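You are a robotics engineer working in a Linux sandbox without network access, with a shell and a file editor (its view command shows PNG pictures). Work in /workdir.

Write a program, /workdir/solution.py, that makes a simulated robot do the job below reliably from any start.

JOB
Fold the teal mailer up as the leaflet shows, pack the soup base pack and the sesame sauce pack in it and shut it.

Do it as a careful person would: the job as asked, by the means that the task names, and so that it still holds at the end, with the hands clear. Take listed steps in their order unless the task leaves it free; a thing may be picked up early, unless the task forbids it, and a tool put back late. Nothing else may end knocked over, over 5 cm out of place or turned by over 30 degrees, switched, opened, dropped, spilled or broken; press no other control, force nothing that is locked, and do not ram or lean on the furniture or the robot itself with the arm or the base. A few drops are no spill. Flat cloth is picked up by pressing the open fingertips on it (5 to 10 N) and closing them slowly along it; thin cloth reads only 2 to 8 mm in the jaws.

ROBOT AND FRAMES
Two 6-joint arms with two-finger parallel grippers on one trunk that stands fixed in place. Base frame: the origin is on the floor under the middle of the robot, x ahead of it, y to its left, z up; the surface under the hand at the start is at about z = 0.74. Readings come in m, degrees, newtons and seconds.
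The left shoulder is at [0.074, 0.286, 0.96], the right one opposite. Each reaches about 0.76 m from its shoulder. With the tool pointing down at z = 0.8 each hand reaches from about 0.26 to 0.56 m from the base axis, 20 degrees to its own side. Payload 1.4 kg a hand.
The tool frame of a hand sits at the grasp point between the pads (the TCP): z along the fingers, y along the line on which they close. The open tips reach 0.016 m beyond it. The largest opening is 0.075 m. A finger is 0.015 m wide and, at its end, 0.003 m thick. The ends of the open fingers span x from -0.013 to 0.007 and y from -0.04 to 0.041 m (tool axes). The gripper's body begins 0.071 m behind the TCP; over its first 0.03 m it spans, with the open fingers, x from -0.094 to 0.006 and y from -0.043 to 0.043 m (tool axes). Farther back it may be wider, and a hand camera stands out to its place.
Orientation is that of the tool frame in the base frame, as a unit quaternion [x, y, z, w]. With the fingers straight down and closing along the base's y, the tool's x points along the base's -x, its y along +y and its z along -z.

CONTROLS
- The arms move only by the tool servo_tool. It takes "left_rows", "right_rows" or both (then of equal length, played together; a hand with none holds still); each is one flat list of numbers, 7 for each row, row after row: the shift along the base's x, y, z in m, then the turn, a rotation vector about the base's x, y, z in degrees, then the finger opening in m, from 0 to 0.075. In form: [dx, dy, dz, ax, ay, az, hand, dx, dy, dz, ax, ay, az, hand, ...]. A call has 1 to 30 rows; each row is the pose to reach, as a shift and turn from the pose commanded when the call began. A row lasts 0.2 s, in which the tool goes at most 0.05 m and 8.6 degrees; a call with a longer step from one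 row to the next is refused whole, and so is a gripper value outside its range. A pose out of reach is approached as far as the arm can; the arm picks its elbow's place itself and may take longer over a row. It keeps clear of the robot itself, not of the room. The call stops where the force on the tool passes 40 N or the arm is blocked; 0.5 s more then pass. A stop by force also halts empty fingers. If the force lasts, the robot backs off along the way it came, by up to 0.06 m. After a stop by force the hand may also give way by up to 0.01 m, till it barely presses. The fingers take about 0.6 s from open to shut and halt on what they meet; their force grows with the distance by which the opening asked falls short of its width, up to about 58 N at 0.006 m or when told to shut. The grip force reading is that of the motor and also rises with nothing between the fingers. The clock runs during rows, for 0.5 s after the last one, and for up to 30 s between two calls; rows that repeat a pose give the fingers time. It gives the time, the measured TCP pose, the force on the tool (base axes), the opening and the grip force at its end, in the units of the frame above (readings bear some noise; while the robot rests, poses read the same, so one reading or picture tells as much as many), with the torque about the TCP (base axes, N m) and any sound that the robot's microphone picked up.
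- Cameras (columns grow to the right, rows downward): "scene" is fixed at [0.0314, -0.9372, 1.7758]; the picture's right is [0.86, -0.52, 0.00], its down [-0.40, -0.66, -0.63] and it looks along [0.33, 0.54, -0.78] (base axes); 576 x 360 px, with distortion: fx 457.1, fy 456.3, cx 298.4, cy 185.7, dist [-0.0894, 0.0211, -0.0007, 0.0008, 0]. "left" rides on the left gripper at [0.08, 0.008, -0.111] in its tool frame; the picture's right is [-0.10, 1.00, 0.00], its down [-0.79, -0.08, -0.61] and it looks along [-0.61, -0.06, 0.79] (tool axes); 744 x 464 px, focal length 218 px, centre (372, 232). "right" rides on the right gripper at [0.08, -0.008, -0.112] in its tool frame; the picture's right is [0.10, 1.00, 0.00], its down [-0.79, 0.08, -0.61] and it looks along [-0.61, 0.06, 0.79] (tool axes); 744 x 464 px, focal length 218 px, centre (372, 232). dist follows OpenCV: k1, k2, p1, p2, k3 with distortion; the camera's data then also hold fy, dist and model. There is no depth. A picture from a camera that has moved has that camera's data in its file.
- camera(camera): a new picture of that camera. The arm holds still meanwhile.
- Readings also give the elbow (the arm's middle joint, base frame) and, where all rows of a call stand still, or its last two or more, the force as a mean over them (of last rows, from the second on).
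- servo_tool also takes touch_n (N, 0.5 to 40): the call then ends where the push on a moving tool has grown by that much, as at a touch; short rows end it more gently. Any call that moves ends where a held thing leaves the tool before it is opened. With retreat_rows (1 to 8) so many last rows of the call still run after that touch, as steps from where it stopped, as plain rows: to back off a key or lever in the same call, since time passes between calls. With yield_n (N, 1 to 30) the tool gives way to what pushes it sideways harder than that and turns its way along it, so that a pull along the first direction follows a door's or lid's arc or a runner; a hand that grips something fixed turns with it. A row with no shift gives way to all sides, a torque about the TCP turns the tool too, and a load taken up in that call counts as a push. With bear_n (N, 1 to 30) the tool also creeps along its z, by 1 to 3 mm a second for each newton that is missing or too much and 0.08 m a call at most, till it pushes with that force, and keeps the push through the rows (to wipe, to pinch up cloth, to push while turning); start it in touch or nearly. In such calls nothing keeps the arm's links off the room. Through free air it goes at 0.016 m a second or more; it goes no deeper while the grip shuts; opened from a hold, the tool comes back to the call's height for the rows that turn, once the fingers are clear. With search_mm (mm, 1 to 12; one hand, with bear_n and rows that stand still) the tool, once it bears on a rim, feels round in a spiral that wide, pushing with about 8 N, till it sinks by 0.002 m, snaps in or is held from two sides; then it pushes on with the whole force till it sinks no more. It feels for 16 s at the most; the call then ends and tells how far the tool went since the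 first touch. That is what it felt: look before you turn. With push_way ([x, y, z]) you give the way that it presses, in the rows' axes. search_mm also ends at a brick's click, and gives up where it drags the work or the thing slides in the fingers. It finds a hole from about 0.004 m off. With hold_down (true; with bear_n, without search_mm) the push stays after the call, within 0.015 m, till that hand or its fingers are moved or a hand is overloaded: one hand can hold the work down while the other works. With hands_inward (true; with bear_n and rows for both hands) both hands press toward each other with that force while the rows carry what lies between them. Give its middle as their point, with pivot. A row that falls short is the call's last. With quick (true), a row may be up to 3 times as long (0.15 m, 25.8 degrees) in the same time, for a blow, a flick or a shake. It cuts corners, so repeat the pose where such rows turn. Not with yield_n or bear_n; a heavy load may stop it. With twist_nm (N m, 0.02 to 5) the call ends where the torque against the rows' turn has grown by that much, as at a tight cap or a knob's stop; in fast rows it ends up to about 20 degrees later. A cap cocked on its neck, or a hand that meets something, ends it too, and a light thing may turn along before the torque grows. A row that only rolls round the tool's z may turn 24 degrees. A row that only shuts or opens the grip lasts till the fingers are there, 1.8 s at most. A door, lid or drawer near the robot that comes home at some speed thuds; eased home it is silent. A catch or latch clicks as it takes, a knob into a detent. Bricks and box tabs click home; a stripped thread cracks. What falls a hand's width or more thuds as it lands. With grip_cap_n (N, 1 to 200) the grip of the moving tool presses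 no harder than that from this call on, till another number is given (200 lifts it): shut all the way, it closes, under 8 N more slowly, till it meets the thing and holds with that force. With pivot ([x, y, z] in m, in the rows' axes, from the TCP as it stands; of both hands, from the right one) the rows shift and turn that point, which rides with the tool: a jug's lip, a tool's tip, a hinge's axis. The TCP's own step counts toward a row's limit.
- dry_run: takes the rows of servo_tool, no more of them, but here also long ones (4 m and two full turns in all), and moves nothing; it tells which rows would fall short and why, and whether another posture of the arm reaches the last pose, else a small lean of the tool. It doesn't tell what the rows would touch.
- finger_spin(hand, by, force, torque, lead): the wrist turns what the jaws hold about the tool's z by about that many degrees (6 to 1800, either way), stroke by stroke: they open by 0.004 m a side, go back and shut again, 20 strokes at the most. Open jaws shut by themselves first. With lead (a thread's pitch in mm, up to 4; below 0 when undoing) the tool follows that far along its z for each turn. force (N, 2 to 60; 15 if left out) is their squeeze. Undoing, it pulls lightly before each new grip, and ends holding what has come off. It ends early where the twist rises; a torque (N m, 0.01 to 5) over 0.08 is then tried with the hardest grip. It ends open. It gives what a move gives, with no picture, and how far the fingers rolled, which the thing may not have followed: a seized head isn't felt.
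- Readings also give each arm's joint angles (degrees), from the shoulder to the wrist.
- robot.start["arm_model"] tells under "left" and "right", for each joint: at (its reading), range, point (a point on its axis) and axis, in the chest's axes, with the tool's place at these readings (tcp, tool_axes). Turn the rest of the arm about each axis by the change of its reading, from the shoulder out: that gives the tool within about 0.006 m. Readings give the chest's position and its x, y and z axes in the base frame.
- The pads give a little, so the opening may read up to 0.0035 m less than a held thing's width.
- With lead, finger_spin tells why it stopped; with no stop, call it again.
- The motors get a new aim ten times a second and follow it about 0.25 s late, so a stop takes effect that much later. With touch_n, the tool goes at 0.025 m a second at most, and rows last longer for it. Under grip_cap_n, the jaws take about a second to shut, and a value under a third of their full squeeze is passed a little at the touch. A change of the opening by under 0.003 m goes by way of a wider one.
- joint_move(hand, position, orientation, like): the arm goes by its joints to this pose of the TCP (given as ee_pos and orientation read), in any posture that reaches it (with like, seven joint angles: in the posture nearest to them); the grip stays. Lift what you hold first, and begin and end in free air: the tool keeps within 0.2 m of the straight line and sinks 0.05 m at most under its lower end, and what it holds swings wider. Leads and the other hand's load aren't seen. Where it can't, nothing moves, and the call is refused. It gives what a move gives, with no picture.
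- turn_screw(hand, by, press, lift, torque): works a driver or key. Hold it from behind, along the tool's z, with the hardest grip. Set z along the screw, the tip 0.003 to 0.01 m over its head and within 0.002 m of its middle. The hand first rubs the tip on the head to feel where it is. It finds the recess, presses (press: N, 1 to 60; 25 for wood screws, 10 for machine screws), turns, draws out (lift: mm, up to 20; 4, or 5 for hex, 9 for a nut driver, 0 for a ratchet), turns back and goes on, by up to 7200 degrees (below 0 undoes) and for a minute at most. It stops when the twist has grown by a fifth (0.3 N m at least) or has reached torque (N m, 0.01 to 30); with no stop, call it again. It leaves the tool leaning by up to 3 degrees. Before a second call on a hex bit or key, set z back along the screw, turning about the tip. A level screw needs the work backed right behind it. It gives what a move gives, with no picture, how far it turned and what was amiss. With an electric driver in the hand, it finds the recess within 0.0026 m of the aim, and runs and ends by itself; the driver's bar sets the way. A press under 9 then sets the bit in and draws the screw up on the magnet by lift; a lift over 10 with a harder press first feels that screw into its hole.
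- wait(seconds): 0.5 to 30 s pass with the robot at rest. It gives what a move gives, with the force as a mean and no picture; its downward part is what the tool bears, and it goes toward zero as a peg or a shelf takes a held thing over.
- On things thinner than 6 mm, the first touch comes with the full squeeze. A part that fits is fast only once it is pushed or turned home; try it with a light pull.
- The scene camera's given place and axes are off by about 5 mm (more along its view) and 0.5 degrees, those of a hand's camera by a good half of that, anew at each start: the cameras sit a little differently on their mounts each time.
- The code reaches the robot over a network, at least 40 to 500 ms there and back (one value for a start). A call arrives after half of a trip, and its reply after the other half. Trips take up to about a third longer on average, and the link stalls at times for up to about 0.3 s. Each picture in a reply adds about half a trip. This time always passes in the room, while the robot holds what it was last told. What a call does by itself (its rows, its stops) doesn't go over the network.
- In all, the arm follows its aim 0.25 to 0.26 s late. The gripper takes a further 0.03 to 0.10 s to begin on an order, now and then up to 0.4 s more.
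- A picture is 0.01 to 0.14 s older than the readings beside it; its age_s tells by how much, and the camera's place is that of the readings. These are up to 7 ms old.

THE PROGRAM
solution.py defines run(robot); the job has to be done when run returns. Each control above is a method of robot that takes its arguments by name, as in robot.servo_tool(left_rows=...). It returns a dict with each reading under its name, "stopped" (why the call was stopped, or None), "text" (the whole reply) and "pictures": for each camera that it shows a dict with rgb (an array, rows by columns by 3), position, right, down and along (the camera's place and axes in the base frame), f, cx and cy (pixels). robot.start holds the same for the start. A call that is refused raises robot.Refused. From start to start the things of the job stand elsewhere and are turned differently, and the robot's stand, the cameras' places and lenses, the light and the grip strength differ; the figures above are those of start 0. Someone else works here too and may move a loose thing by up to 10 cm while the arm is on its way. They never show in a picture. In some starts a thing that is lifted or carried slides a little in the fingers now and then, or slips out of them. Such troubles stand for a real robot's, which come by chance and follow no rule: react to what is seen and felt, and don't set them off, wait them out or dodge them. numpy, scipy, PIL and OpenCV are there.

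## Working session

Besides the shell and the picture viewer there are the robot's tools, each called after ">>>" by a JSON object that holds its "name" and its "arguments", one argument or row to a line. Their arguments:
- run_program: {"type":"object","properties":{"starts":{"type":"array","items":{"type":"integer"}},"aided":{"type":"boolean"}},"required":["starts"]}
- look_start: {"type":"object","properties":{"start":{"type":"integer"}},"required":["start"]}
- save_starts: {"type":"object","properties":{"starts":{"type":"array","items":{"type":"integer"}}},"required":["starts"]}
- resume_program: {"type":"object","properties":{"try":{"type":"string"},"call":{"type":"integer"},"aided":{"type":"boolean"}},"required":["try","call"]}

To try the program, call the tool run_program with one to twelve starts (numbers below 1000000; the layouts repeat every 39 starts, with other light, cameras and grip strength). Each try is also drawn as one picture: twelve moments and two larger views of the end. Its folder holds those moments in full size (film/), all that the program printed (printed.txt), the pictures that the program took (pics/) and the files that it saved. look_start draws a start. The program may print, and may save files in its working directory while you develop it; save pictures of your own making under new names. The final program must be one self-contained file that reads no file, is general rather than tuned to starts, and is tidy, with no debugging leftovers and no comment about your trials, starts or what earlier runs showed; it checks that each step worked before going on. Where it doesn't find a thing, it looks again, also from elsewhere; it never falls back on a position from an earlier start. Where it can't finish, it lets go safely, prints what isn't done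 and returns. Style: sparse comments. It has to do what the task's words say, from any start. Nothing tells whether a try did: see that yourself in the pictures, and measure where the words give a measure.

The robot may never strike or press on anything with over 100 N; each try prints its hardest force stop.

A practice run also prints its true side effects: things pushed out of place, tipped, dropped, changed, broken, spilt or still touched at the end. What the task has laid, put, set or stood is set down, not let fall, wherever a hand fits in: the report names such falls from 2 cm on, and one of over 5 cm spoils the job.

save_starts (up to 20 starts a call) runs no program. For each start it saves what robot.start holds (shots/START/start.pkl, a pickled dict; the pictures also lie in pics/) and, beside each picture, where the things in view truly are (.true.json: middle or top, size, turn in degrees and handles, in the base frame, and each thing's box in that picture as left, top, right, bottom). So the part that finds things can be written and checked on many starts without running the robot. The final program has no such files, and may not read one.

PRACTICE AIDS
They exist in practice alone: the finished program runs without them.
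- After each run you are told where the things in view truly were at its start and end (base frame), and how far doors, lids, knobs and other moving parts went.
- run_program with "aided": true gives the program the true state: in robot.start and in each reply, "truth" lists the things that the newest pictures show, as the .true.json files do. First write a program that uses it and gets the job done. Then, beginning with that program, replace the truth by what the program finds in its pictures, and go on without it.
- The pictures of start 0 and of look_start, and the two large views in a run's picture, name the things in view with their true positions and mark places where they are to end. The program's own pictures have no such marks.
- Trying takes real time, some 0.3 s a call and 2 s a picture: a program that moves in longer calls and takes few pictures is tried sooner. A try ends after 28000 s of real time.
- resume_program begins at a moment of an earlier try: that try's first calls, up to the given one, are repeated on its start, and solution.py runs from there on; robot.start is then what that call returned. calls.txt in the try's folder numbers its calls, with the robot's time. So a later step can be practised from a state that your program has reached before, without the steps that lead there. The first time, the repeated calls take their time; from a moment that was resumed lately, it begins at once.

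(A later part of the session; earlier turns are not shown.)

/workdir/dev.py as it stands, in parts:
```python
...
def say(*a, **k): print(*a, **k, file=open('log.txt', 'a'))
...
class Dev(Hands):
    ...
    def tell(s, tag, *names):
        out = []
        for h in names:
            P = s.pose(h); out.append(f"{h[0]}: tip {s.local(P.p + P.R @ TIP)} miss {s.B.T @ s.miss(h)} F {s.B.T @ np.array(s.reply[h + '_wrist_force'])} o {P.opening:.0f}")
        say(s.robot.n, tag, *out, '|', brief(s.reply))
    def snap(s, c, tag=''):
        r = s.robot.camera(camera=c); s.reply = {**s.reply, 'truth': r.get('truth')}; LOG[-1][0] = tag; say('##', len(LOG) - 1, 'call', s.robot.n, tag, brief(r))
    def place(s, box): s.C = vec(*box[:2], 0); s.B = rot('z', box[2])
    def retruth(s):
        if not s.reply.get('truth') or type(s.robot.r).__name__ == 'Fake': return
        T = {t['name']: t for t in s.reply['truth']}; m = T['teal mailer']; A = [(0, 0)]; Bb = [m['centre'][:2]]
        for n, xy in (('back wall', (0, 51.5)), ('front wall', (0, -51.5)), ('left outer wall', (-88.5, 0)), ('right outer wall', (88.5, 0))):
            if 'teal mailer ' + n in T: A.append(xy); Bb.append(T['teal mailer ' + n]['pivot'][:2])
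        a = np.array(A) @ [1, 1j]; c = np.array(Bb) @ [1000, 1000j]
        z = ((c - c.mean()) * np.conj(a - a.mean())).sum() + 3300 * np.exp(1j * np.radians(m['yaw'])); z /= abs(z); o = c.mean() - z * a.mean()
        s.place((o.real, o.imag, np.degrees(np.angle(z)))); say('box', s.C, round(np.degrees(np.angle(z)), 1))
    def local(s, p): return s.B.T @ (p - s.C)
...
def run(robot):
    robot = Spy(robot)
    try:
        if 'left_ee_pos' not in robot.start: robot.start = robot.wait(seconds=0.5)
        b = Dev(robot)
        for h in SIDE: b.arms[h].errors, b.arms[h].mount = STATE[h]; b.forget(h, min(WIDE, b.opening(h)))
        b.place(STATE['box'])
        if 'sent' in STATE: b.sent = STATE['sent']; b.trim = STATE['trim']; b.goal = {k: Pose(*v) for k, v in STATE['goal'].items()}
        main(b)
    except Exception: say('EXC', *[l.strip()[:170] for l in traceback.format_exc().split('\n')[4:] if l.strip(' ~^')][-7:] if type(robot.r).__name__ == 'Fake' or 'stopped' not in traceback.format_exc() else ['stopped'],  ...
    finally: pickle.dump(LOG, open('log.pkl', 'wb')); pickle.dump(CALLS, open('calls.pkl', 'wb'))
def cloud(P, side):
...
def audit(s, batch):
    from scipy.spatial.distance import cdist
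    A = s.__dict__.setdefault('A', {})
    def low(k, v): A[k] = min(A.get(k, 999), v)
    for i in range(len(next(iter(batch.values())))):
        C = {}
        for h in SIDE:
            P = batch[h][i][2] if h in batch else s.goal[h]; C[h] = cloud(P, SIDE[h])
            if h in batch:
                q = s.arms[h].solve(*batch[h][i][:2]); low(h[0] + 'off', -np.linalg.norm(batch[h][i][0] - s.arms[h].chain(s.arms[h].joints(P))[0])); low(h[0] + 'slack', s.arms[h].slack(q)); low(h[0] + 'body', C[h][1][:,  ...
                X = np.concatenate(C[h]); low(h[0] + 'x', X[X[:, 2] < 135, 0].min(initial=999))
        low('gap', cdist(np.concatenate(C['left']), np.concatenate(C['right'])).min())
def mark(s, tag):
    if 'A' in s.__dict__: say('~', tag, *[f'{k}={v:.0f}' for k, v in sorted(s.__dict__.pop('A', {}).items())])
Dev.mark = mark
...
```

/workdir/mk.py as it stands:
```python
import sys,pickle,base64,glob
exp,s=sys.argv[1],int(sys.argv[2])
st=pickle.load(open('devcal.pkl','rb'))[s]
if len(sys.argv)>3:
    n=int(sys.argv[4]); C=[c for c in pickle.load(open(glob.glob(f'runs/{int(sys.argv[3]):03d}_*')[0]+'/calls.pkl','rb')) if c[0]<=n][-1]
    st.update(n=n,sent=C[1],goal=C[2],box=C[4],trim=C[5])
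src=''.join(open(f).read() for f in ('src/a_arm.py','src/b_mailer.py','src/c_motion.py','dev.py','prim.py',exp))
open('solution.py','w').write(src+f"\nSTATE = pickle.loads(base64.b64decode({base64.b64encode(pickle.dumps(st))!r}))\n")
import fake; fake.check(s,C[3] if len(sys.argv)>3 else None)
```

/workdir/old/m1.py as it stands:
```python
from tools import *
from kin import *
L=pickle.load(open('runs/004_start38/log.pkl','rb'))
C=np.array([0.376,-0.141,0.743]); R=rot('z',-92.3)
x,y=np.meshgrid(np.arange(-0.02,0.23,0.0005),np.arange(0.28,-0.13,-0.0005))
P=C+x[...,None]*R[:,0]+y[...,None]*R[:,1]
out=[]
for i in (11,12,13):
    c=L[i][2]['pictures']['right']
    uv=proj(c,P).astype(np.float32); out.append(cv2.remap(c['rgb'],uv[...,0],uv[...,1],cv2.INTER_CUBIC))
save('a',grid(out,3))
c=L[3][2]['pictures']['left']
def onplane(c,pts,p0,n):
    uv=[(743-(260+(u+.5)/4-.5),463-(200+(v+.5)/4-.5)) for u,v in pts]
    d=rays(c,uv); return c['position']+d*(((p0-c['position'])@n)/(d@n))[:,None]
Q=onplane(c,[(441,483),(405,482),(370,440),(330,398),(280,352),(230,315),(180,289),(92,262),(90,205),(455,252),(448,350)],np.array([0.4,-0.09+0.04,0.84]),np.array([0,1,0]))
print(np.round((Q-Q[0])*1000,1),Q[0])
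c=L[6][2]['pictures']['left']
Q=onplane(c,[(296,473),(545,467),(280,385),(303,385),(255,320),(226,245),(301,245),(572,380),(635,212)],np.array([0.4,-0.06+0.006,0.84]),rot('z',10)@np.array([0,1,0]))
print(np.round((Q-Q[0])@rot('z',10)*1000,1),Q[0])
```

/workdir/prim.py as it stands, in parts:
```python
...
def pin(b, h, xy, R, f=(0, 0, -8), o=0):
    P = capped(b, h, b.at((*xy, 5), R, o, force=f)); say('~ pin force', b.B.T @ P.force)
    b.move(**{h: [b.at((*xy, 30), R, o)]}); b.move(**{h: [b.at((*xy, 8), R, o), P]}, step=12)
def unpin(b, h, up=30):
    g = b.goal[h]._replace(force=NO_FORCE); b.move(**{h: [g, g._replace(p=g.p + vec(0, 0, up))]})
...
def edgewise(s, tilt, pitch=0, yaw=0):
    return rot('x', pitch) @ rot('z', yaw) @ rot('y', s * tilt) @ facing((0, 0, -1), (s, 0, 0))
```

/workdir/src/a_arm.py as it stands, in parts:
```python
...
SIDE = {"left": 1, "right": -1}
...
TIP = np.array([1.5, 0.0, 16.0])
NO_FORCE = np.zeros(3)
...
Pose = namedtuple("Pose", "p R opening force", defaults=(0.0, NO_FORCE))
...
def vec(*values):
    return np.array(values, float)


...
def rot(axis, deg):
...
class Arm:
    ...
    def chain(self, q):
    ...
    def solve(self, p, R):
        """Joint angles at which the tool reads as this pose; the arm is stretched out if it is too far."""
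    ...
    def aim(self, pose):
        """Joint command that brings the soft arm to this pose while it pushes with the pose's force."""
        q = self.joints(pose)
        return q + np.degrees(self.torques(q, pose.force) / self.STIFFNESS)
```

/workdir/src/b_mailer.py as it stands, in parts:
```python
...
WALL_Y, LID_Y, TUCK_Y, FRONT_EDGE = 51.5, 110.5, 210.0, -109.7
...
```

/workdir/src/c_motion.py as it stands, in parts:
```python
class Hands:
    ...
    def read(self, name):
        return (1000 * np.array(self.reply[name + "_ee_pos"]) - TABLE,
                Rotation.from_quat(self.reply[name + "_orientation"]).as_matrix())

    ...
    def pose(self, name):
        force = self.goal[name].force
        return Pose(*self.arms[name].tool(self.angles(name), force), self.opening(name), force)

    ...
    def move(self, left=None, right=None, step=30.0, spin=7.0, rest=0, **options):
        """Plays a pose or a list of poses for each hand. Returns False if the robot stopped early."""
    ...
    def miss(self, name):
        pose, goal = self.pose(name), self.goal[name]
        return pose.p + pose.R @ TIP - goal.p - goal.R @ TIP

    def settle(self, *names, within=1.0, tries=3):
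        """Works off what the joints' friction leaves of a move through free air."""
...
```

View /workdir/start0/pics/000_scene.png

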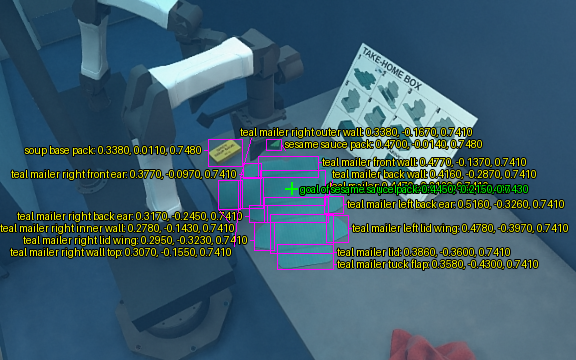

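```bash
cd /workdir; cat m1.py fake.py show.py rd.py mkcal.py; ls runs; ls v old; cat shots/38/pics/000_scene.true.json | head -c 5000
```

```text
import pickle,re
exec(open('src/a_arm.py').read())
from scipy.spatial.distance import cdist
np.set_printoptions(suppress=True,precision=0,linewidth=200)
out,sent=pickle.load(open('runs/031_start38/dry.pkl','rb'))
A={h:Arm(h) for h in SIDE}
def parts(h,p,R,o):
    q=A[h].solve(p,R); _,_,P,_,Fr=A[h].chain(q); seg=lambda a,b:np.linspace(a,b,12)
    F=[]
    for u in np.arange(0,76,8.0):
        w=np.interp(u,(0,13,26,39,50,57,64),(11,21.5,34,48,62,77,100)); t=np.interp(u,(0,26,45,66),(3,6.5,15,22))
        F+=[(x,s*(o/2+y),16-u) for x in np.linspace(7,7-w,2+int(w/15)) for y in (0,t) for s in (1,-1)]
    T=lambda X:p+np.array(X,float)@R.T
    return dict(fing=T(F),rail=T([(x,y,z) for x in np.linspace(6,-94,6) for y in np.linspace(-45,45,5) for z in (-60,-85)]),
      motor=T(seg((-44,0,-100),(-44,0,-166))),cam=T([(88,8*SIDE[h],-122)]),brk=T(seg((0,0,-120),(70,0,-120))),wrist=seg(P[3],P[4]),fore=seg(P[2]+Fr[2]@(-60,0,40),P[3]),upper=seg(P[1],P[2]))

import collections
ev=collections.defaultdict(list); free=collections.defaultdict(list)
for paths,o,t in out:
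    if len(paths)<2 or 'body' in t: continue
    ks=[int(m[2])-1 for m in re.finditer(r'(left|right) hand would fall short: row (\d+)[^(]*\(row \d+: ([^;]*);',t)]
    k=min(ks) if ks else 29
    if k==0: continue
    X,Y=[parts(h,*paths[h][k],o*1000) for h in SIDE]
    d=min((round(cdist(X[a],Y[c]).min()),*sorted((a,c))) for a in X for c in Y)
    (ev if ks else free)[d[1:]].append(d[0])
for k in sorted(set(ev)|set(free)): print(k,'hit',sorted(ev[k])[::-1][:22],'free',sorted(free[k])[:8])
import pickle,os,glob,numpy as np,runpy
from scipy.spatial.transform import Rotation as Ro
def check(s,first=None):
    os.makedirs('/tmp/fk',exist_ok=True); os.chdir('/tmp/fk')
    if os.path.exists('log.txt'): os.remove('log.txt')
    G=runpy.run_path('/workdir/solution.py')
    S=pickle.load(open(f'/workdir/shots/{s}/start.pkl','rb'))
    class Fake:
        fake=True
        class Refused(Exception): pass
        def __init__(f):
            f.start=dict(S); f.start.update(first or {}); f.start['text']=''; f.start['stopped']=None; f.r=dict(f.start); f.cmd={}
            for h in ('left','right'):
                f.cmd[h]=G['STATE']['sent'][h] if 'sent' in G['STATE'] else (1000*np.array(f.r[h+'_ee_pos'])-G['TABLE'],Ro.from_quat(f.r[h+'_orientation']).as_matrix())
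        def servo_tool(f,**k):
            f.r=dict(f.r)
            for h in ('left','right'):
                if h+'_rows' not in k: continue
                w=np.array(k[h+'_rows']).reshape(-1,7); p,R=f.cmd[h]
                Rs=Ro.from_rotvec(np.r_[[[0,0,0]],w[:,3:6]],degrees=True)
                assert np.degrees((Rs[1:]*Rs[:-1].inv()).magnitude()).max()<8.6 and np.linalg.norm(np.diff(np.r_[[[0,0,0]],w[:,:3]],axis=0),axis=1).max()<0.05,'step too long'
                p,R=p+1000*w[-1,:3],Rs[-1].as_matrix()@R; f.cmd[h]=p,R
                f.r.update({h+'_ee_pos':(p+G['TABLE'])/1000,h+'_orientation':Ro.from_matrix(R).as_quat(),h+'_opening':w[-1,6],h+'_joint angles':np.insert(G['Arm'](h).solve(p,R),2,0)})
            return f.r
        def wait(f,**k): return f.r
        def camera(f,camera): return {'pictures':{camera:S['pictures'][camera]},'truth':f.r.get('truth')}
    G['run'](Fake())
    t=open('log.txt').read() if os.path.exists('log.txt') else ''
    os.chdir('/workdir')
    print(''.join(l+'\n' for l in t.split('\n') if l.startswith('~')),end='')
    print(t[t.index('EXC'):] if 'EXC' in t else 'fake ok')
import sys,glob
from tools import *
d=sorted(glob.glob('runs/*'))[-1] if len(sys.argv)<2 or sys.argv[1]=='-' else glob.glob(f'runs/{int(sys.argv[1]):03d}_*')[0]
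L=pickle.load(open(d+'/log.pkl','rb'))
idx=[int(a) for a in sys.argv[2:]] or range(len(L))
ims=[]
for i in idx:
    t,c,r=L[i][:3]; im=r['pictures'][c]['rgb']
    if c!='scene': im=im[::-1,::-1][104:,84:660]
    ims.append(lab(im,f'{i} {c} {t}'))
save('a',grid(ims,3 if len(ims)>4 else 2))
import pickle,glob,runpy,sys
d=glob.glob(f'runs/{int(sys.argv[1]):03d}_*')[0]
globals().update(runpy.run_path(d+'/solution.py'))
h=sys.argv[2]; a=Arm(h); a.errors,a.mount=STATE[h]; B=rot('z',STATE['box'][2]); C0=vec(*STATE['box'][:2],0)
for n,s,g,rep,bx,_ in pickle.load(open(d+'/calls.pkl','rb')):
    if str(n) not in sys.argv[3:]: continue
    B=rot('z',bx[2]); C0=vec(*bx[:2],0)
    q=np.delete(np.array(rep[h+'_joint angles']),2); p,R=a.tool(q,g[h][3]); p1,R1=a.tool(q)
    tau=np.radians(a.solve(*s[h])-q)*a.STIFFNESS
    J=np.array([a.torques(q,e) for e in np.eye(3)]).T; W=1/vec(.4,.4,.4,.08,.08,.08)
    F=np.linalg.lstsq(J*W[:,None],tau*W,rcond=None)[0]
    print(n,'tip',B.T@(p+R@TIP-C0),'nosag',B.T@(p1+R1@TIP-C0),'Fread',-B.T@rep[h+'_wrist_force'],'Fspring',B.T@F,np.round(100*(tau-J@F)),brief(rep))
import pickle
exec(open('src/a_arm.py').read())
from scipy.optimize import least_squares
np.set_printoptions(suppress=True,precision=2,linewidth=200)
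D=pickle.load(open('cal.pkl','rb')); out={}
for s in (38,7,22):
    A={h:Arm(h) for h in SIDE}
    for h in A: A[h].mount=(A[h].mount[0],Rotation.from_matrix([d['mR'] for d in D[s,h]]).mean().as_matrix())
    d0=D[s,'left'][0]; b0=np.r_[d0['C'][:2]*1000,heading(d0['B'][:,0])]
    def res(x,raw=False):
        o=[]; b=b0+x[42:]; B=rot('z',b[2])
        for k,h in enumerate(SIDE):
            for d in D[s,h]:
                if np.sqrt(np.trace(d['o']['cov'][:3,:3]))*300>0.6: continue
                p,R=A[h].camera(d['q'],errors=x[21*k:21*k+21])
                o.append(np.r_[p-[*b[:2],0]-B@d['o']['p']*1000,4*rotvec(R@(B@d['o']['R']).T)])
        return np.array(o) if raw else np.r_[np.ravel(o)/0.6,x[:42]/np.tile(Arm.SPREAD,2),x[42:]/0.4]
    x=least_squares(res,np.zeros(45)).x
    print(s,x[:21],'\n  ',x[21:42],x[42:],res(x,True).std(0))
    out[s]=dict(left=(x[:21],A['left'].mount),right=(x[21:42],A['right'].mount),box=b0+x[42:])
pickle.dump(out,open('devcal.pkl','wb'))
003_start38
004_start38
005_start38
006_start22
006_start38
006_start7
007_start38
008_start38
009_start38
010_start38
011_start38
012_start38
013_start38
014_start38
015_start38
016_start38
017_start38
018_start38
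019_start38
020_start38
021_start38
022_start38
023_start38
024_start38
025_start38
026_start38
027_start38
028_start38
029_start38
030_start38
031_start38
old:
e1.py
e2.py
e3.py
geo.py
lib0.py
m1.py
m10.py
m11.py
m12.py
m2.py
m3.py
m4.py
m5.py
m6.py
m7.py
m8.py
m9.py

v:
a.png
b.png
{"time_s": 0.0, "things": [{"name": "teal mailer", "centre": [0.376, -0.141, 0.741], "size": [0.176, 0.103, 0.003], "yaw": -92.0, "tilt": 0, "foot_top_z": [0.74, 0.743], "box": [309, 154, 373, 210]}, {"name": "soup base pack", "centre": [0.367, 0.159, 0.748], "size": [0.09, 0.052, 0.017], "yaw": 19.0, "tilt": 0, "foot_top_z": [0.74, 0.757], "box": [252, 229, 287, 259]}, {"name": "teal mailer inside", "top": [0.38, -0.141, 0.743], "size": [0.132, 0.076], "yaw": -92.0}, {"name": "sesame sauce pack", "centre": [0.517, 0.159, 0.748], "size": [0.09, 0.052, 0.017], "yaw": 48.0, "tilt": 0, "foot_top_z": [0.74, 0.757], "box": [222, 199, 253, 217]}, {"name": "teal mailer right front ear", "centre": [0.292, -0.245, 0.741], "handles": [[0.295, -0.262, 0.741]], "moves": "turns", "axis": [-1.0, 0.04, 0.0], "pivot": [0.291, -0.222, 0.741], "now": -0.0, "shut_open": [90.0, 0.0], "box": [373, 170, 392, 190]}, {"name": "teal mailer right outer wall", "centre": [0.371, -0.259, 0.741], "moves": "turns", "axis": [-1.0, 0.04, 0.0], "pivot": [0.372, -0.229, 0.741], "now": -0.0, "shut_open": [90.0, 0.0], "box": [352, 144, 388, 177]}, {"name": "teal mailer front wall", "centre": [0.295, -0.137, 0.741], "moves": "turns", "axis": [0.04, 1.0, 0.0], "pivot": [0.324, -0.139, 0.741], "now": 0.0, "shut_open": [90.0, 0.0], "box": [331, 178, 385, 224]}, {"name": "teal mailer right wall top", "centre": [0.37, -0.291, 0.741], "moves": "turns", "axis": [-1.0, 0.04, 0.0], "pivot": [0.37, -0.288, 0.741], "now": -0.0, "shut_open":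 [90.0, 0.0], "box": [366, 144, 388, 166]}, {"name": "teal mailer right inner wall", "centre": [0.368, -0.323, 0.741], "handles": [[0.367, -0.345, 0.741]], "moves": "turns", "axis": [-1.0, 0.04, 0.0], "pivot": [0.369, -0.295, 0.741], "now": -0.0, "shut_open": [90.0, 0.0], "box": [367, 137, 400, 165]}, {"name": "teal mailer right back ear", "centre": [0.451, -0.251, 0.741], "handles": [[0.446, -0.268, 0.741]], "moves": "turns", "axis": [-1.0, 0.04, 0.0], "pivot": [0.454, -0.229, 0.741], "now": 0.0, "shut_open": [90.0, 0.0], "box": [340, 139, 356, 154]}, {"name": "teal mailer back wall", "centre": [0.457, -0.144, 0.741], "moves": "turns", "axis": [-0.04, -1.0, 0.0], "pivot": [0.427, -0.143, 0.741], "now": -0.0, "shut_open": [90.0, 0.0], "box": [298, 142, 351, 186]}, {"name": "teal mailer left front ear", "centre": [0.301, -0.03, 0.741], "handles": [[0.305, -0.013, 0.741]], "moves": "turns", "axis": [1.0, -0.04, 0.0], "pivot": [0.297, -0.052, 0.741], "now": -0.0, "shut_open": [90.0, 0.0], "box": [321, 210, 343, 229]}, {"name": "teal mailer left outer wall", "centre": [0.381, -0.023, 0.741], "moves": "turns", "axis": [1.0, -0.04, 0.0], "pivot": [0.379, -0.052, 0.741], "now": -0.0, "shut_open": [90.0, 0.0], "box": [294, 187, 330, 222]}, {"name": "teal mailer right lid wing", "centre": [0.532, -0.246, 0.741], "handles": [[0.542, -0.266, 0.741]], "moves": "turns", "axis": [-1.0, 0.04, 0.0], "pivot": [0.531, -0.224, 0.741], "now": 0.0, "shut_open": [90.0, 0.0], "box": [319, 119, 340, 143]}, {"name": "teal mailer left back ear", "centre": [0.46, -0.036, 0.741], "handles": [[0.456, -0.019, 0.741]], "moves": "turns", "axis": [1.0, -0.04, 0.0], "pivot": [0.461, -0.059, 0.741], "now": 0.0, "shut_open": [90.0, 0.0], "box": [290, 173, 309, 193]}, {"name": "teal mailer lid", "centre": [0.536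, -0.147, 0.741], "moves": "turns", "axis": [-0.04, -1.0, 0.0], "pivot": [0.486, -0.145, 0.741], "now": -0.0, "shut_open": [90.0, 0.0], "box": [281, 123, 337, 171]}]}
```

```bash
cd /workdir; python3 - <<'E'
s=open('dev.py').read()
s=s.replace("""        C = {}
        for h in SIDE:
            P = batch[h][i][2] if h in batch else s.goal[h]; C[h] = cloud(P, SIDE[h])
""","""        C = {}; K = {}
        for h in SIDE:
            P = batch[h][i][2] if h in batch else s.goal[h]; C[h] = cloud(P, SIDE[h])
            K[h] = [balls(s.arms[h], q, P.opening) for q in (s.arms[h].aim(P), s.arms[h].solve(P.p, P.R))]
""")
s=s.replace("""        low('gap', cdist(np.concatenate(C['left']), np.concatenate(C['right'])).min())
""","""        for n, (X, rx), (Y, ry) in zip(('gapc', 'gap'), K['left'], K['right']): low(n, (cdist(X, Y) - rx[:, None] - ry).min())
def balls(arm, q, o):
    p, R, P, _, Fr = arm.chain(q); X = np.concatenate(cloud(Pose(p, R, o), arm.side)); seg = lambda a, b: np.linspace(a, b, 10)
    return np.r_[X, seg(P[3], P[4]), seg(P[2] + Fr[2] @ (-60, 0, 40), P[3]), seg(P[1], P[2])], np.r_[np.zeros(len(X)), [42] * 10, [35] * 20]
""")
open('dev.py','w').write(s)
E
cat > e6.py <<'E'
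def main(b):
    at=b.at; h='left'; X=-50
    b.snap('right'); b.retruth()
    if type(b.robot.r).__name__ == 'Fake': b.place((348.5,-117.4,-111))
    def W(a,w,r,off=0):
        return vec(X,WALL_Y,1.5)+rot('x',-a)@(vec(0,-103,0)+rot('x',-w)@vec(0,-r,-off))
    RH=edgewise(1,15,0,0)
    def A(p,pitch=4,o=60,force=NO_FORCE,tilt=None):
        R=edgewise(-1,np.interp(p[2],(10,140),(0,25)) if tilt is None else tilt,pitch); f=-np.sign(R[1,1]); return at(p+1.5*f*R[:,1],R,o,f,force)
    b.move(left=A(vec(X,-120,50)),right=at((X+10,98,80),RH))
    pin(b,'right',(X+10,98),RH,(0,-3,-18)); b.snap('left'); b.tell('pin','right'); b.mark('pin')
    E=FRONT_EDGE; P=7
    b.move(left=A(vec(X,E-5,7)),step=15); b.settle(h)
    b.move(left=[A(vec(X,E-4,1),force=(0,0,-1.5)),A(vec(X,E,1),force=(0,2,-2)),A(vec(X,E,1),force=(0,P,-2.5))],step=3,rest=1); b.tell('push',h)
    arc=lambda a,P=P,F=1.3: A(W(a,0,58.2,0.5),force=rot('x',-a)@vec(0,P,min(a/8,F)))
    for l in ((4,8),(12,16),(22,30),(38,46,54,62)):
        b.move(left=[arc(a) for a in l],step=12); b.tell(f'arc {l[-1]}',h)
    b.snap('left','62'); b.mark('pry')
    b.move(left=[arc(54),arc(46,6,.8),arc(38,4,.3),arc(36,0,0),A(W(36,0,80))],step=20); b.snap('left','off')
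    b.move(left=[A(vec(X,-115,60),28,tilt=20),A(vec(X,-76,60),28,tilt=20)],step=15); b.tell('under',h)
    b.move(left=[A(W(a,0,30,2),28,force=rot('x',-a)@vec(0,0,1),tilt=20) for a in (34,42,50,58)],step=12); b.tell('raised',h)
    b.move(left=A(W(58,0,30,0),30,0,tilt=20),rest=4); b.tell('pinched',h); b.snap('left','pinched'); b.mark('pinch')
    G=lambda a,ab,F: A(W(a,ab-a,30,0),90-ab,0,force=rot('x',-a)@vec(0,0,-F),tilt=20)
    for g in ((48,65,0.5),(35,75,1),(18,85,2),(0,95,3)):
        b.move(left=G(*g),step=10); b.tell(f'down {g}',h)
    b.snap('left','down'); b.snap('scene'); b.mark('down')
    unpin(b,'right',70); b.snap('right'); b.retruth()
E
python3 mk.py e6.py 38 27 5
```

```text
~ pin force [  0.  -3. -18.]
~ pin gap=64 gapc=68 lbody=123 lcam=148 loff=-0 lslack=44 lx=198 rbody=77 rcam=89 roff=-74 rslack=38 rx=331
~ pry gap=-3 gapc=-22 lbody=76 lcam=118 loff=-52 lslack=39 lx=199
~ pinch gap=8 gapc=-16 lbody=115 lcam=131 loff=-27 lslack=41 lx=176
~ down gap=48 gapc=35 lbody=97 lcam=100 loff=-14 lslack=46 lx=271
fake ok
```

```bash
cd /workdir; sed -i 's/RH=edgewise(1,15,0,0)/RH=edgewise(1,22,0,0)/; s/X+10,98/X+20,98/g; s/(10,140),(0,25)/(10,140),(0,32)/; s/tilt=20/tilt=28/g' e6.py; python3 mk.py e6.py 38 27 5
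```

```text
~ pin force [  0.  -3. -18.]
~ pin gap=69 gapc=67 lbody=123 lcam=143 loff=-0 lslack=44 lx=199 rbody=74 rcam=72 roff=-82 rslack=45 rx=331
~ pry gap=-4 gapc=-9 lbody=76 lcam=118 loff=-53 lslack=44 lx=199
~ pinch gap=5 gapc=-7 lbody=110 lcam=113 loff=-27 lslack=40 lx=185
~ down gap=48 gapc=33 lbody=92 lcam=80 loff=-15 lslack=53 lx=278
fake ok
```

```bash
cd /workdir; python3 - <<'E'
s=open('dev.py').read()
s=s.replace("low(n, (cdist(X, Y) - rx[:, None] - ry).min())","""
            D = cdist(X, Y) - rx[:, None] - ry; i_, j_ = np.unravel_index(D.argmin(), D.shape)
            if D.min() < A.get(n, 999): s.__dict__.setdefault('Apair', {})[n] = (s.local(X[i_]).round(), rx[i_], s.local(Y[j_]).round(), ry[j_])
            low(n, D.min())""")
s=s.replace("""    if 'A' in s.__dict__: say(""","""    if s.__dict__.get('A', {}).get('gapc', 99) < 10: say('~   pair', *s.Apair['gapc'])
    if 'A' in s.__dict__: say(""")
open('dev.py','w').write(s)
E
python3 mk.py e6.py 38 27 5
```

```text
~ pin force [  0.  -3. -18.]
~ pin gap=69 gapc=67 lbody=123 lcam=143 loff=-0 lslack=44 lx=199 rbody=74 rcam=72 roff=-82 rslack=45 rx=331
~   pair [ -1.  58. 248.] 0.0 [ 24.  68. 248.] 35.0
~ pry gap=-4 gapc=-9 lbody=76 lcam=118 loff=-53 lslack=44 lx=199
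~   pair [  2.  51. 246.] 0.0 [ 24.  68. 248.] 35.0
~ pinch gap=5 gapc=-7 lbody=110 lcam=113 loff=-27 lslack=40 lx=185
~ down gap=48 gapc=33 lbody=92 lcam=80 loff=-15 lslack=53 lx=278
fake ok
```

```bash
cd /workdir; cat > e6.py <<'E'
def main(b):
    at=b.at; h='left'; X=-50
    b.snap('right'); b.retruth()
    if type(b.robot.r).__name__ == 'Fake': b.place((348.5,-117.4,-111))
    def W(a,w,r,off=0):
        return vec(X,WALL_Y,1.5)+rot('x',-a)@(vec(0,-103,0)+rot('x',-w)@vec(0,-r,-off))
    RH=edgewise(1,20,0,0)
    def A(p,pitch=4,o=60,force=NO_FORCE,tilt=None,deep=0):
        R=edgewise(-1,np.interp(p[2],(10,110),(0,20)) if tilt is None else tilt,pitch); f=-np.sign(R[1,1]); return at(p+1.5*f*R[:,1]+deep*R[:,2],R,o,f,force)
    b.move(left=A(vec(X,-120,50)),right=at((X+15,98,80),RH))
    pin(b,'right',(X+15,98),RH,(0,-3,-18)); b.snap('left'); b.tell('pin','right'); b.mark('pin')
    E=FRONT_EDGE; P=7
    b.move(left=A(vec(X,E-5,7)),step=15); b.settle(h)
    b.move(left=[A(vec(X,E-4,1),force=(0,0,-1.5)),A(vec(X,E,1),force=(0,2,-2)),A(vec(X,E,1),force=(0,P,-2.5))],step=3,rest=1); b.tell('push',h)
    arc=lambda a,P=P,F=1.3: A(W(a,0,58.2,0.5),force=rot('x',-a)@vec(0,P,min(a/8,F)))
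    for l in ((4,8),(12,16),(22,30),(36,44)):
        b.move(left=[arc(a) for a in l],step=12); b.tell(f'arc {l[-1]}',h)
    b.snap('left','44'); b.mark('pry')
    b.move(left=[arc(36),arc(30,5,.8),arc(24,3,.3),arc(22,0,0),A(W(22,0,72))],step=20); b.snap('left','off')
    U=lambda a,r=58.2,f=NO_FORCE,o=60: A(W(a,0,r,1.5),35,o,rot('x',-a)@f,20,30)
    b.move(left=[U(17,78),U(17,60),U(17,58.2,vec(0,2,0))],step=15); b.tell('under',h)
    b.move(left=[U(a,58.2,vec(0,np.interp(a,(17,55),(2,.5)),1)) for a in (24,32,40,48,55)],step=12); b.tell('raised',h); b.snap('left','raised')
    b.move(left=U(55,o=0),rest=4); b.tell('pinched',h); b.snap('left','pinched'); b.mark('pinch')
    G=lambda a,ab,F: A(W(a,ab-a,58.2,0),90-ab,0,force=rot('x',-a)@vec(0,0,-F),tilt=20,deep=30)
    for g in ((45,62,1),(32,72,2),(16,83,3),(0,95,3)):
        b.move(left=G(*g),step=10); b.tell(f'down {g}',h)
    b.snap('left','down'); b.snap('scene'); b.mark('down')
    unpin(b,'right',70); b.snap('right'); b.retruth()
E
python3 mk.py e6.py 38 27 5
```

```text
~ pin force [  0.  -3. -18.]
~ pin gap=66 gapc=69 lbody=123 lcam=147 loff=-0 lslack=44 lx=198 rbody=75 rcam=77 roff=-80 rslack=44 rx=331
~   pair [  9.  30. 232.] 0.0 [ 12.  69. 248.] 35.0
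~ pry gap=40 gapc=7 lbody=76 lcam=118 loff=-53 lslack=49 lx=199
~ pinch gap=37 gapc=13 lbody=73 lcam=92 loff=-39 lslack=41 lx=164
~ down gap=50 gapc=29 lbody=97 lcam=100 loff=-21 lslack=46 lx=266
fake ok
```

>>> {"name": "resume_program", "arguments": {
  "try": "runs/027_start38",
  "call": 5,
  "aided": true
}}

```text
start 38: the program ran to its end; ended at 31 s after 12 calls; force stops 0; side effects: kit box back is still touched; picture: runs/032_start38/film.png
truly, at the start (base frame, m): teal mailer middle [0.376, -0.141, 0.741], turned -92.0 degrees; soup base pack middle [0.367, 0.159, 0.748], turned 19.0 degrees; teal mailer inside top [0.38, -0.141, 0.743], turned -92.0 degrees; sesame sauce pack middle [0.517, 0.159, 0.748], turned 48.0 degrees; teal mailer right front ear middle [0.292, -0.245, 0.741], turned to -0.0 degrees (shut 90.0, open 0.0); teal mailer right outer wall middle [0.371, -0.259, 0.741], turned to -0.0 degrees (shut 90.0, open 0.0); teal mailer front wall middle [0.295, -0.137, 0.741], turned to 0.0 degrees (shut 90.0, open 0.0); teal mailer right wall top middle [0.37, -0.291, 0.741], turned to -0.0 degrees (shut 90.0, open 0.0); teal mailer right inner wall middle [0.368, -0.323, 0.741], turned to -0.0 degrees (shut 90.0, open 0.0); teal mailer right back ear middle [0.451, -0.251, 0.741], turned to 0.0 degrees (shut 90.0, open 0.0); teal mailer back wall middle [0.457, -0.144, 0.741], turned to -0.0 degrees (shut 90.0, open 0.0); teal mailer left front ear middle [0.301, -0.03, 0.741], turned to -0.0 degrees (shut 90.0, open 0.0); teal mailer left outer wall middle [0.381, -0.023, 0.741], turned to -0.0 degrees (shut 90.0, open 0.0); teal mailer right lid wing middle [0.532, -0.246, 0.741], turned to 0.0 degrees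 (shut 90.0, open 0.0); teal mailer left back ear middle [0.46, -0.036, 0.741], turned to 0.0 degrees (shut 90.0, open 0.0); teal mailer lid middle [0.536, -0.147, 0.741], turned to -0.0 degrees (shut 90.0, open 0.0)
truly, at the end (base frame, m): teal mailer middle [0.348, -0.117, 0.742], turned -111.0 degrees; soup base pack middle [0.367, 0.159, 0.748], turned 19.0 degrees; teal mailer inside top [0.352, -0.118, 0.743], turned -111.0 degrees; sesame sauce pack middle [0.517, 0.159, 0.748], turned 48.0 degrees; teal mailer back wall middle [0.424, -0.146, 0.741], turned to 0.2 degrees (shut 90.0, open 0.0); teal mailer lid middle [0.498, -0.174, 0.742], turned to 0.3 degrees (shut 90.0, open 0.0); teal mailer left back ear middle [0.461, -0.045, 0.742], turned to 0.2 degrees (shut 90.0, open 0.0); teal mailer left lid wing middle [0.533, -0.082, 0.742], turned to 0.3 degrees (shut 90.0, open 0.0); teal mailer left outer wall middle [0.39, -0.007, 0.742], turned to 0.3 degrees (shut 90.0, open 0.0); teal mailer right back ear middle [0.384, -0.246, 0.742], turned to 0.1 degrees (shut 90.0, open 0.0); teal mailer right lid wing middle [0.463, -0.266, 0.742], turned to 0.1 degrees (shut 90.0, open 0.0); teal mailer tuck flap middle [0.569, -0.201, 0.742], turned to -0.0 degrees (shut 90.0, open 0.0); teal mailer left front ear middle [0.312, 0.012, 0.742], turned to -0.0 degrees (shut 90.0, open 0.0); teal mailer left wall top middle [0.402, 0.024, 0.742], turned to -0.0 degrees (shut 90.0, open 0.0); teal mailer front wall middle [0.273, -0.088, 0.742], turned to -0.2 degrees (shut 90.0, open 0.0); teal mailer right outer wall middle [0.306, -0.227, 0.742], turned to 0.1 degrees (shut 90.0, open 0.0)
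truly, parts that move: teal mailer right front ear turns from 90 (shut) to 0 (open) degrees: -0 at the start, -0 to -0 on the way, 0 at the end; teal mailer right outer wall turns from 90 (shut) to 0 (open) degrees: -0 at the start, -0 to 0.1 on the way, 0.1 at the end; teal mailer front wall turns from 90 (shut) to 0 (open) degrees: 0 at the start, -0.2 to 5.2 on the way, -0.2 at the end; teal mailer right wall top turns from 90 (shut) to 0 (open) degrees: -0 at the start, -0.1 to -0 on the way, -0 at the end; teal mailer right inner wall turns from 90 (shut) to 0 (open) degrees: -0 at the start, -0 to -0 on the way, 0 at the end; teal mailer right back ear turns from 90 (shut) to 0 (open) degrees: 0 at the start, 0 to 0.1 on the way, 0.1 at the end; teal mailer back wall turns from 90 (shut) to 0 (open) degrees: -0 at the start, -0 to 12.5 on the way, 0.2 at the end; teal mailer left front ear turns from 90 (shut) to 0 (open) degrees: -0 at the start, -0 to -0 on the way, -0 at the end
```

```bash
cd /workdir; ./ll 2 3 4 5 6 7
```

```text
## 0 call 6 box=[348,-117,741],-111,0
box [348.5 -117.4 0. ] -110.9
~ pin force [-0. -3. -18.]
## 1 call 10 box=[348,-117,742],-111,0
10 pin r: tip [-33.1 96.9 7.8] miss [1.9 -1.1 2.8] F [1.8 1.8 19.9] o 0 | box=[348,-117,742],-111,0
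13 push l: tip [-52.5 -80.9 2.1] miss [-2.5 -1.2 -1. ] F [-2.5 -8.7 2.1] o 61 | box=[348,-117,742],-111,0
14 arc 8 l: tip [-53.3 -79.7 21.6] miss [-3.3 -1.4 -3.9] F [0.1 -5.2 -1.1] o 61 | box=[349,-117,747],-111,6 bw=6 fw=2
15 arc 16 l: tip [-53.5 -76.1 43. ] miss [-3.5 -2.4 -4.6] F [2.9 -1.5 -1.5] o 61 | box=[350,-118,753],-111,13 bw=12 fw=5
16 arc 30 l: tip [-47.9 -16.7 89.2] miss [2.1 41.7 5.4] F [5.1 5.7 -1.2] o 60 | box=[348,-117,742],-111,0
 !! 17 ['left hand out of reach, approached as far as the arm can: row 4 (row 4: the arm would meet the other arm; short by 0.003 m and 0.0 degrees)']
EXC
stoppedTraceback (most recent call last):
  File "/workdir/show.py", line 8, in <module>
    t,c,r=L[i][:3]; im=r['pictures'][c]['rgb']
          ~^^^
IndexError: list index out of range
```

```bash
cd /workdir; python3 - <<'E'
s=open('e6.py').read()
s=s.replace("A(W(a,0,58.2,0.5),force=","A(W(a,0,58.2,0.5),min(4+a,35),tilt=np.interp(a,(15,44),(0,10)),force=")
s=s.replace("((4,8),(12,16),(22,30),(36,44))","((4,8,12,16),(22,30),(36,44))")
open('e6.py','w').write(s)
E
sed -i "s/get('gapc', 99) < 10/get('gapc', 99) < 22/" dev.py; python3 mk.py e6.py 38 27 5
```

```text
~ pin force [  0.  -3. -18.]
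~ pin gap=66 gapc=69 lbody=123 lcam=147 loff=-0 lslack=44 lx=198 rbody=75 rcam=77 roff=-80 rslack=44 rx=331
~   pair [-30.   6.  45.] 0.0 [-26.  14.  45.] 0.0
~ pry gap=71 gapc=9 lbody=76 lcam=118 loff=-50 lslack=50 lx=191
~   pair [-22.  32. 171.] 0.0 [ -2.  84. 167.] 42.0
~ pinch gap=37 gapc=14 lbody=73 lcam=92 loff=-17 lslack=41 lx=164
~ down gap=50 gapc=29 lbody=97 lcam=100 loff=-21 lslack=46 lx=266
fake ok
```

```bash
cd /workdir; sed -i 's/(0,-3,-18)/(0,-1,-18)/; s/X+15,98/X+20,98/g' e6.py;  python3 mk.py e6.py 38 27 5
```

```text
~ pin force [  0.  -1. -18.]
~ pin gap=67 gapc=70 lbody=123 lcam=147 loff=-0 lslack=44 lx=198 rbody=75 rcam=77 roff=-68 rslack=44 rx=331
~   pair [-30.   6.  45.] 0.0 [-24.  25.  45.] 0.0
~ pry gap=70 gapc=20 lbody=76 lcam=118 loff=-50 lslack=50 lx=191
~   pair [-22.  32. 171.] 0.0 [  3.  89. 171.] 42.0
~ pinch gap=37 gapc=20 lbody=73 lcam=92 loff=-17 lslack=41 lx=164
~ down gap=49 gapc=36 lbody=97 lcam=100 loff=-21 lslack=46 lx=266
fake ok
```

>>> {"name": "resume_program", "arguments": {
  "try": "runs/027_start38",
  "call": 5,
  "aided": true
}}

```text
start 38: the program ran to its end; ended at 38 s after 17 calls; force stops 0; side effects: kit box back is still touched; picture: runs/033_start38/film.png
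truly, at the start (base frame, m): teal mailer middle [0.376, -0.141, 0.741], turned -92.0 degrees; soup base pack middle [0.367, 0.159, 0.748], turned 19.0 degrees; teal mailer inside top [0.38, -0.141, 0.743], turned -92.0 degrees; sesame sauce pack middle [0.517, 0.159, 0.748], turned 48.0 degrees; teal mailer right front ear middle [0.292, -0.245, 0.741], turned to -0.0 degrees (shut 90.0, open 0.0); teal mailer right outer wall middle [0.371, -0.259, 0.741], turned to -0.0 degrees (shut 90.0, open 0.0); teal mailer front wall middle [0.295, -0.137, 0.741], turned to 0.0 degrees (shut 90.0, open 0.0); teal mailer right wall top middle [0.37, -0.291, 0.741], turned to -0.0 degrees (shut 90.0, open 0.0); teal mailer right inner wall middle [0.368, -0.323, 0.741], turned to -0.0 degrees (shut 90.0, open 0.0); teal mailer right back ear middle [0.451, -0.251, 0.741], turned to 0.0 degrees (shut 90.0, open 0.0); teal mailer back wall middle [0.457, -0.144, 0.741], turned to -0.0 degrees (shut 90.0, open 0.0); teal mailer left front ear middle [0.301, -0.03, 0.741], turned to -0.0 degrees (shut 90.0, open 0.0); teal mailer left outer wall middle [0.381, -0.023, 0.741], turned to -0.0 degrees (shut 90.0, open 0.0); teal mailer right lid wing middle [0.532, -0.246, 0.741], turned to 0.0 degrees (shut 90.0, open 0.0); teal mailer left back ear middle [0.46, -0.036, 0.741], turned to 0.0 degrees (shut 90.0, open 0.0); teal mailer lid middle [0.536, -0.147, 0.741], turned to -0.0 degrees (shut 90.0, open 0.0)
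truly, at the end (base frame, m): teal mailer middle [0.349, -0.117, 0.742], turned -111.0 degrees; soup base pack middle [0.367, 0.159, 0.748], turned 19.0 degrees; teal mailer inside top [0.353, -0.118, 0.743], turned -111.0 degrees; sesame sauce pack middle [0.517, 0.159, 0.748], turned 48.0 degrees; teal mailer back wall middle [0.425, -0.146, 0.741], turned to 0.1 degrees (shut 90.0, open 0.0); teal mailer lid middle [0.499, -0.175, 0.742], turned to 0.3 degrees (shut 90.0, open 0.0); teal mailer front wall middle [0.274, -0.088, 0.742], turned to 0.1 degrees (shut 90.0, open 0.0); teal mailer left front ear middle [0.313, 0.012, 0.742], turned to -0.0 degrees (shut 90.0, open 0.0); teal mailer left back ear middle [0.462, -0.045, 0.742], turned to 0.2 degrees (shut 90.0, open 0.0); teal mailer left lid wing middle [0.534, -0.083, 0.742], turned to 0.3 degrees (shut 90.0, open 0.0); teal mailer left outer wall middle [0.391, -0.007, 0.742], turned to 0.2 degrees (shut 90.0, open 0.0); teal mailer right back ear middle [0.384, -0.246, 0.742], turned to 0.1 degrees (shut 90.0, open 0.0); teal mailer right lid wing middle [0.463, -0.267, 0.742], turned to 0.1 degrees (shut 90.0, open 0.0); teal mailer tuck flap middle [0.569, -0.202, 0.742], turned to -0.0 degrees (shut 90.0, open 0.0); teal mailer left wall top middle [0.403, 0.024, 0.742], turned to -0.0 degrees (shut 90.0, open 0.0); teal mailer right front ear middle [0.236, -0.188, 0.742], turned to -0.0 degrees (shut 90.0, open 0.0)
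truly, parts that move: teal mailer right front ear turns from 90 (shut) to 0 (open) degrees: -0 at the start, -0 to -0 on the way, -0 at the end; teal mailer right outer wall turns from 90 (shut) to 0 (open) degrees: -0 at the start, -0 to 0.1 on the way, 0 at the end; teal mailer front wall turns from 90 (shut) to 0 (open) degrees: 0 at the start, 0 to 5 on the way, 0.1 at the end; teal mailer right wall top turns from 90 (shut) to 0 (open) degrees: -0 at the start, -0.1 to -0 on the way, -0 at the end; teal mailer right inner wall turns from 90 (shut) to 0 (open) degrees: -0 at the start, -0 to -0 on the way, 0 at the end; teal mailer right back ear turns from 90 (shut) to 0 (open) degrees: 0 at the start, 0 to 0.1 on the way, 0.1 at the end; teal mailer back wall turns from 90 (shut) to 0 (open) degrees: -0 at the start, -0 to 12.2 on the way, 0.1 at the end; teal mailer left front ear turns from 90 (shut) to 0 (open) degrees: -0 at the start, -0 to -0 on the way, -0 at the end
```

```bash
cd /workdir; ./ll 2 3 4 5 6 7
```

```text
## 0 call 6 box=[348,-117,741],-111,0
box [348.5 -117.4 0. ] -110.9
~ pin force [0. -1. -18.]
## 1 call 10 box=[348,-117,742],-111,0
10 pin r: tip [-27.6 97.7 7.3] miss [2.4 -0.3 2.3] F [-0.2 0.7 19.6] o 0 | box=[348,-117,742],-111,0
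15 push l: tip [-52.3 -80.3 1.4] miss [-2.3 -0.5 -1.7] F [-1.7 -9.1 4.2] o 61 | box=[348,-117,742],-111,0
16 arc 16 l: tip [-53.7 -76.8 49.1] miss [-3.7 -1.4 -6.6] F [4.2 -1.6 -1.9] o 61 | box=[350,-117,753],-111,13 bw=12 fw=5
17 arc 30 l: tip [-50.8 -44. 103.8] miss [-0.8 19.4 5.4] F [2.1 2.6 -0.9] o 60 | box=[349,-117,742],-111,0
18 arc 44 l: tip [-54.1 -31. 125.6] miss [-4.1 9.2 -4.7] F [2.4 1.2 -1.4] o 60 | box=[349,-117,742],-111,0
## 2 call 19 44 box=[349,-117,742],-111,0
## 3 call 21 off box=[349,-117,742],-111,0
 !! 22 ["left hand out of reach, approached as far as the arm can: row 5 (row 5: the arm would meet the robot's body; short by 0.005 m and 6.0 degrees)"]
EXC
stoppedTraceback (most recent call last):
  File "/workdir/show.py", line 8, in <module>
    t,c,r=L[i][:3]; im=r['pictures'][c]['rgb']
          ~^^^
IndexError: list index out of range
```

```bash
cd /workdir; python3 rd.py 33 left 14 15 16 17 18; python3 rd.py 32 left 12 13 14 15 16; cat runs/033_start38/calls.txt | cut -c1-100 | tail -9
```

```text
14 tip [-48.9 -85.4   9.6] nosag [-48.9 -85.4   9.6] Fread [ 0.3  1.4 -0.3] Fspring [-0.2  0.4 -1.4] [-10.  20. -42.   2.  -1.   1.]  box=[348,-117,742],-111,0
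15 tip [-52.3 -80.3   1.4] nosag [-51.8 -75.7   2.7] Fread [ 1.7  9.1 -4.2] Fspring [ 0.1  7.  -2.8] [  8.  25. -43.   2.   1.  -0.]  box=[348,-117,742],-111,0
16 tip [-53.7 -76.8  49.1] nosag [-53.  -72.6  51.6] Fread [-4.2  1.6  1.9] Fspring [0.2 6.6 0.9] [32. -7. 49. -3.  4.  4.]  box=[350,-117,753],-111,13 bw=12 fw=5
17 tip [-50.8 -44.  103.8] nosag [-50.6 -42.2 105.2] Fread [-2.1 -2.6  0.9] Fspring [ 0.2 -0.1  0.6] [-12. -25.  39.  -1.  -3.  -7.]  box=[349,-117,742],-111,0
18 tip [-54.1 -31.  125.6] nosag [-54.5 -30.2 125.7] Fread [-2.4 -1.2  1.4] Fspring [ 0.   0.4 -0.2] [-40. -20. -14.   2.  -5.  -2.]  box=[349,-117,742],-111,0
12 tip [-49.2 -84.5   9.5] nosag [-49.2 -84.5   9.5] Fread [ 0.2  1.4 -0.1] Fspring [-0.2  0.3 -0.9] [17. -5. 19. -1.  2.  1.]  box=[348,-117,742],-111,0
13 tip [-52.5 -80.9   2.1] nosag [-52.  -76.3   3.4] Fread [ 2.5  8.7 -2.1] Fspring [ 0.1  6.9 -2.7] [ -6.  38. -75.   3.  -0.   1.]  box=[348,-117,742],-111,0
14 tip [-53.3 -79.7  21.6] nosag [-52.6 -74.3  23.7] Fread [-0.1  5.2  1.1] Fspring [0.6 6.9 0.6] [-46. -49.  68.  -2.  -5.  -5.]  box=[349,-117,747],-111,6 bw=6 fw=2
15 tip [-53.5 -76.1  43. ] nosag [-53.  -70.8  44.9] Fread [-2.9  1.5  1.5] Fspring [0.6 6.8 0.2] [-65. -20.  11.   1.  -7.  -8.]  box=[350,-118,753],-111,13 bw=12 fw=5
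16 tip [-47.9 -16.7  89.2] nosag [-48.4 -13.   90.8] Fread [-5.1 -5.7  1.2] Fspring [0.  0.1 0.5] [-22. -16.  27.  -1.  -2.   1.]  box=[348,-117,742],-111,0
14 25.4 s servo_tool
15 27.9 s servo_tool
16 30.1 s servo_tool
17 31.5 s servo_tool
18 32.9 s servo_tool
19 33.0 s camera
20 36.1 s servo_tool
21 36.1 s camera
22 37.8 s servo_tool
```

```bash
cd /workdir; python3 - <<'E'
s=open('e6.py').read()
head=s[:s.index("    b.move(left=A(vec(X,-120,50))")].replace("    b.snap('right'); b.retruth()\n","")
arc=[l for l in s.split('\n') if l.startswith('    arc=')][0]
open('e7.py','w').write(head+"    P=7\n"+arc+"""
    b.snap('left')
    for a in range(17,34,1):
        b.move(left=arc(a)); g=b.pose(h); c=b.local(g.p+g.R@(TIP+vec(0,-np.sign((b.B.T@g.R)[1,1])*30,0)))
        T={t['name'][12:]:t for t in b.reply.get('truth') or []}
        if 'back wall' in T:
            bw,fw=T['back wall']['now'],T['front wall']['now']; say(a,bw,fw,rot('x',bw+fw)@(c-W(bw,fw,58.2)),b.B.T@b.miss(h))
            if bw<5: break
        if a%3==0: b.snap('left')
""")
E
python3 mk.py e7.py 38 33 16
```

```text
fake ok
```

>>> {"name": "resume_program", "arguments": {
  "try": "runs/033_start38",
  "call": 16,
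  "aided": true
}}

```text
start 38: the program ran to its end; ended at 32 s after 3 calls; force stops 0; side effects: kit box back is still touched; picture: runs/034_start38/film.png
truly, at the start (base frame, m): teal mailer middle [0.376, -0.141, 0.741], turned -92.0 degrees; soup base pack middle [0.367, 0.159, 0.748], turned 19.0 degrees; teal mailer inside top [0.38, -0.141, 0.743], turned -92.0 degrees; sesame sauce pack middle [0.517, 0.159, 0.748], turned 48.0 degrees; teal mailer right front ear middle [0.292, -0.245, 0.741], turned to -0.0 degrees (shut 90.0, open 0.0); teal mailer right outer wall middle [0.371, -0.259, 0.741], turned to -0.0 degrees (shut 90.0, open 0.0); teal mailer front wall middle [0.295, -0.137, 0.741], turned to 0.0 degrees (shut 90.0, open 0.0); teal mailer right wall top middle [0.37, -0.291, 0.741], turned to -0.0 degrees (shut 90.0, open 0.0); teal mailer right inner wall middle [0.368, -0.323, 0.741], turned to -0.0 degrees (shut 90.0, open 0.0); teal mailer right back ear middle [0.451, -0.251, 0.741], turned to 0.0 degrees (shut 90.0, open 0.0); teal mailer back wall middle [0.457, -0.144, 0.741], turned to -0.0 degrees (shut 90.0, open 0.0); teal mailer left front ear middle [0.301, -0.03, 0.741], turned to -0.0 degrees (shut 90.0, open 0.0); teal mailer left outer wall middle [0.381, -0.023, 0.741], turned to -0.0 degrees (shut 90.0, open 0.0); teal mailer right lid wing middle [0.532, -0.246, 0.741], turned to 0.0 degrees (shut 90.0, open 0.0); teal mailer left back ear middle [0.46, -0.036, 0.741], turned to 0.0 degrees (shut 90.0, open 0.0); teal mailer lid middle [0.536, -0.147, 0.741], turned to -0.0 degrees (shut 90.0, open 0.0)
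truly, at the end (base frame, m): teal mailer middle [0.349, -0.117, 0.742], turned -111.0 degrees; soup base pack middle [0.367, 0.159, 0.748], turned 19.0 degrees; teal mailer inside top [0.353, -0.118, 0.743], turned -111.0 degrees; sesame sauce pack middle [0.517, 0.159, 0.748], turned 48.0 degrees; teal mailer back wall middle [0.425, -0.146, 0.741], turned to 0.2 degrees (shut 90.0, open 0.0); teal mailer lid middle [0.499, -0.175, 0.742], turned to 0.3 degrees (shut 90.0, open 0.0); teal mailer left back ear middle [0.462, -0.045, 0.742], turned to 0.2 degrees (shut 90.0, open 0.0); teal mailer front wall middle [0.274, -0.088, 0.742], turned to 0.0 degrees (shut 90.0, open 0.0); teal mailer left front ear middle [0.313, 0.012, 0.742], turned to -0.0 degrees (shut 90.0, open 0.0); teal mailer left lid wing middle [0.534, -0.083, 0.742], turned to 0.3 degrees (shut 90.0, open 0.0); teal mailer left outer wall middle [0.391, -0.007, 0.742], turned to 0.2 degrees (shut 90.0, open 0.0); teal mailer right back ear middle [0.384, -0.246, 0.742], turned to 0.1 degrees (shut 90.0, open 0.0); teal mailer right lid wing middle [0.463, -0.267, 0.742], turned to 0.1 degrees (shut 90.0, open 0.0); teal mailer left wall top middle [0.403, 0.024, 0.742], turned to -0.0 degrees (shut 90.0, open 0.0); teal mailer tuck flap middle [0.569, -0.202, 0.742], turned to -0.0 degrees (shut 90.0, open 0.0); teal mailer left inner wall middle [0.415, 0.054, 0.742], turned to -0.0 degrees (shut 90.0, open 0.0)
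truly, parts that move: teal mailer right front ear turns from 90 (shut) to 0 (open) degrees: -0 at the start, -0 to -0 on the way, 0 at the end; teal mailer right outer wall turns from 90 (shut) to 0 (open) degrees: -0 at the start, -0 to 0.1 on the way, 0.1 at the end; teal mailer front wall turns from 90 (shut) to 0 (open) degrees: 0 at the start, 0 to 5.1 on the way, 0 at the end; teal mailer right wall top turns from 90 (shut) to 0 (open) degrees: -0 at the start, -0.1 to -0 on the way, -0 at the end; teal mailer right inner wall turns from 90 (shut) to 0 (open) degrees: -0 at the start, -0 to -0 on the way, 0 at the end; teal mailer right back ear turns from 90 (shut) to 0 (open) degrees: 0 at the start, 0 to 0.1 on the way, 0.1 at the end; teal mailer back wall turns from 90 (shut) to 0 (open) degrees: -0 at the start, -0 to 12.7 on the way, 0.2 at the end; teal mailer left front ear turns from 90 (shut) to 0 (open) degrees: -0 at the start, -0 to -0 on the way, -0 at the end
```

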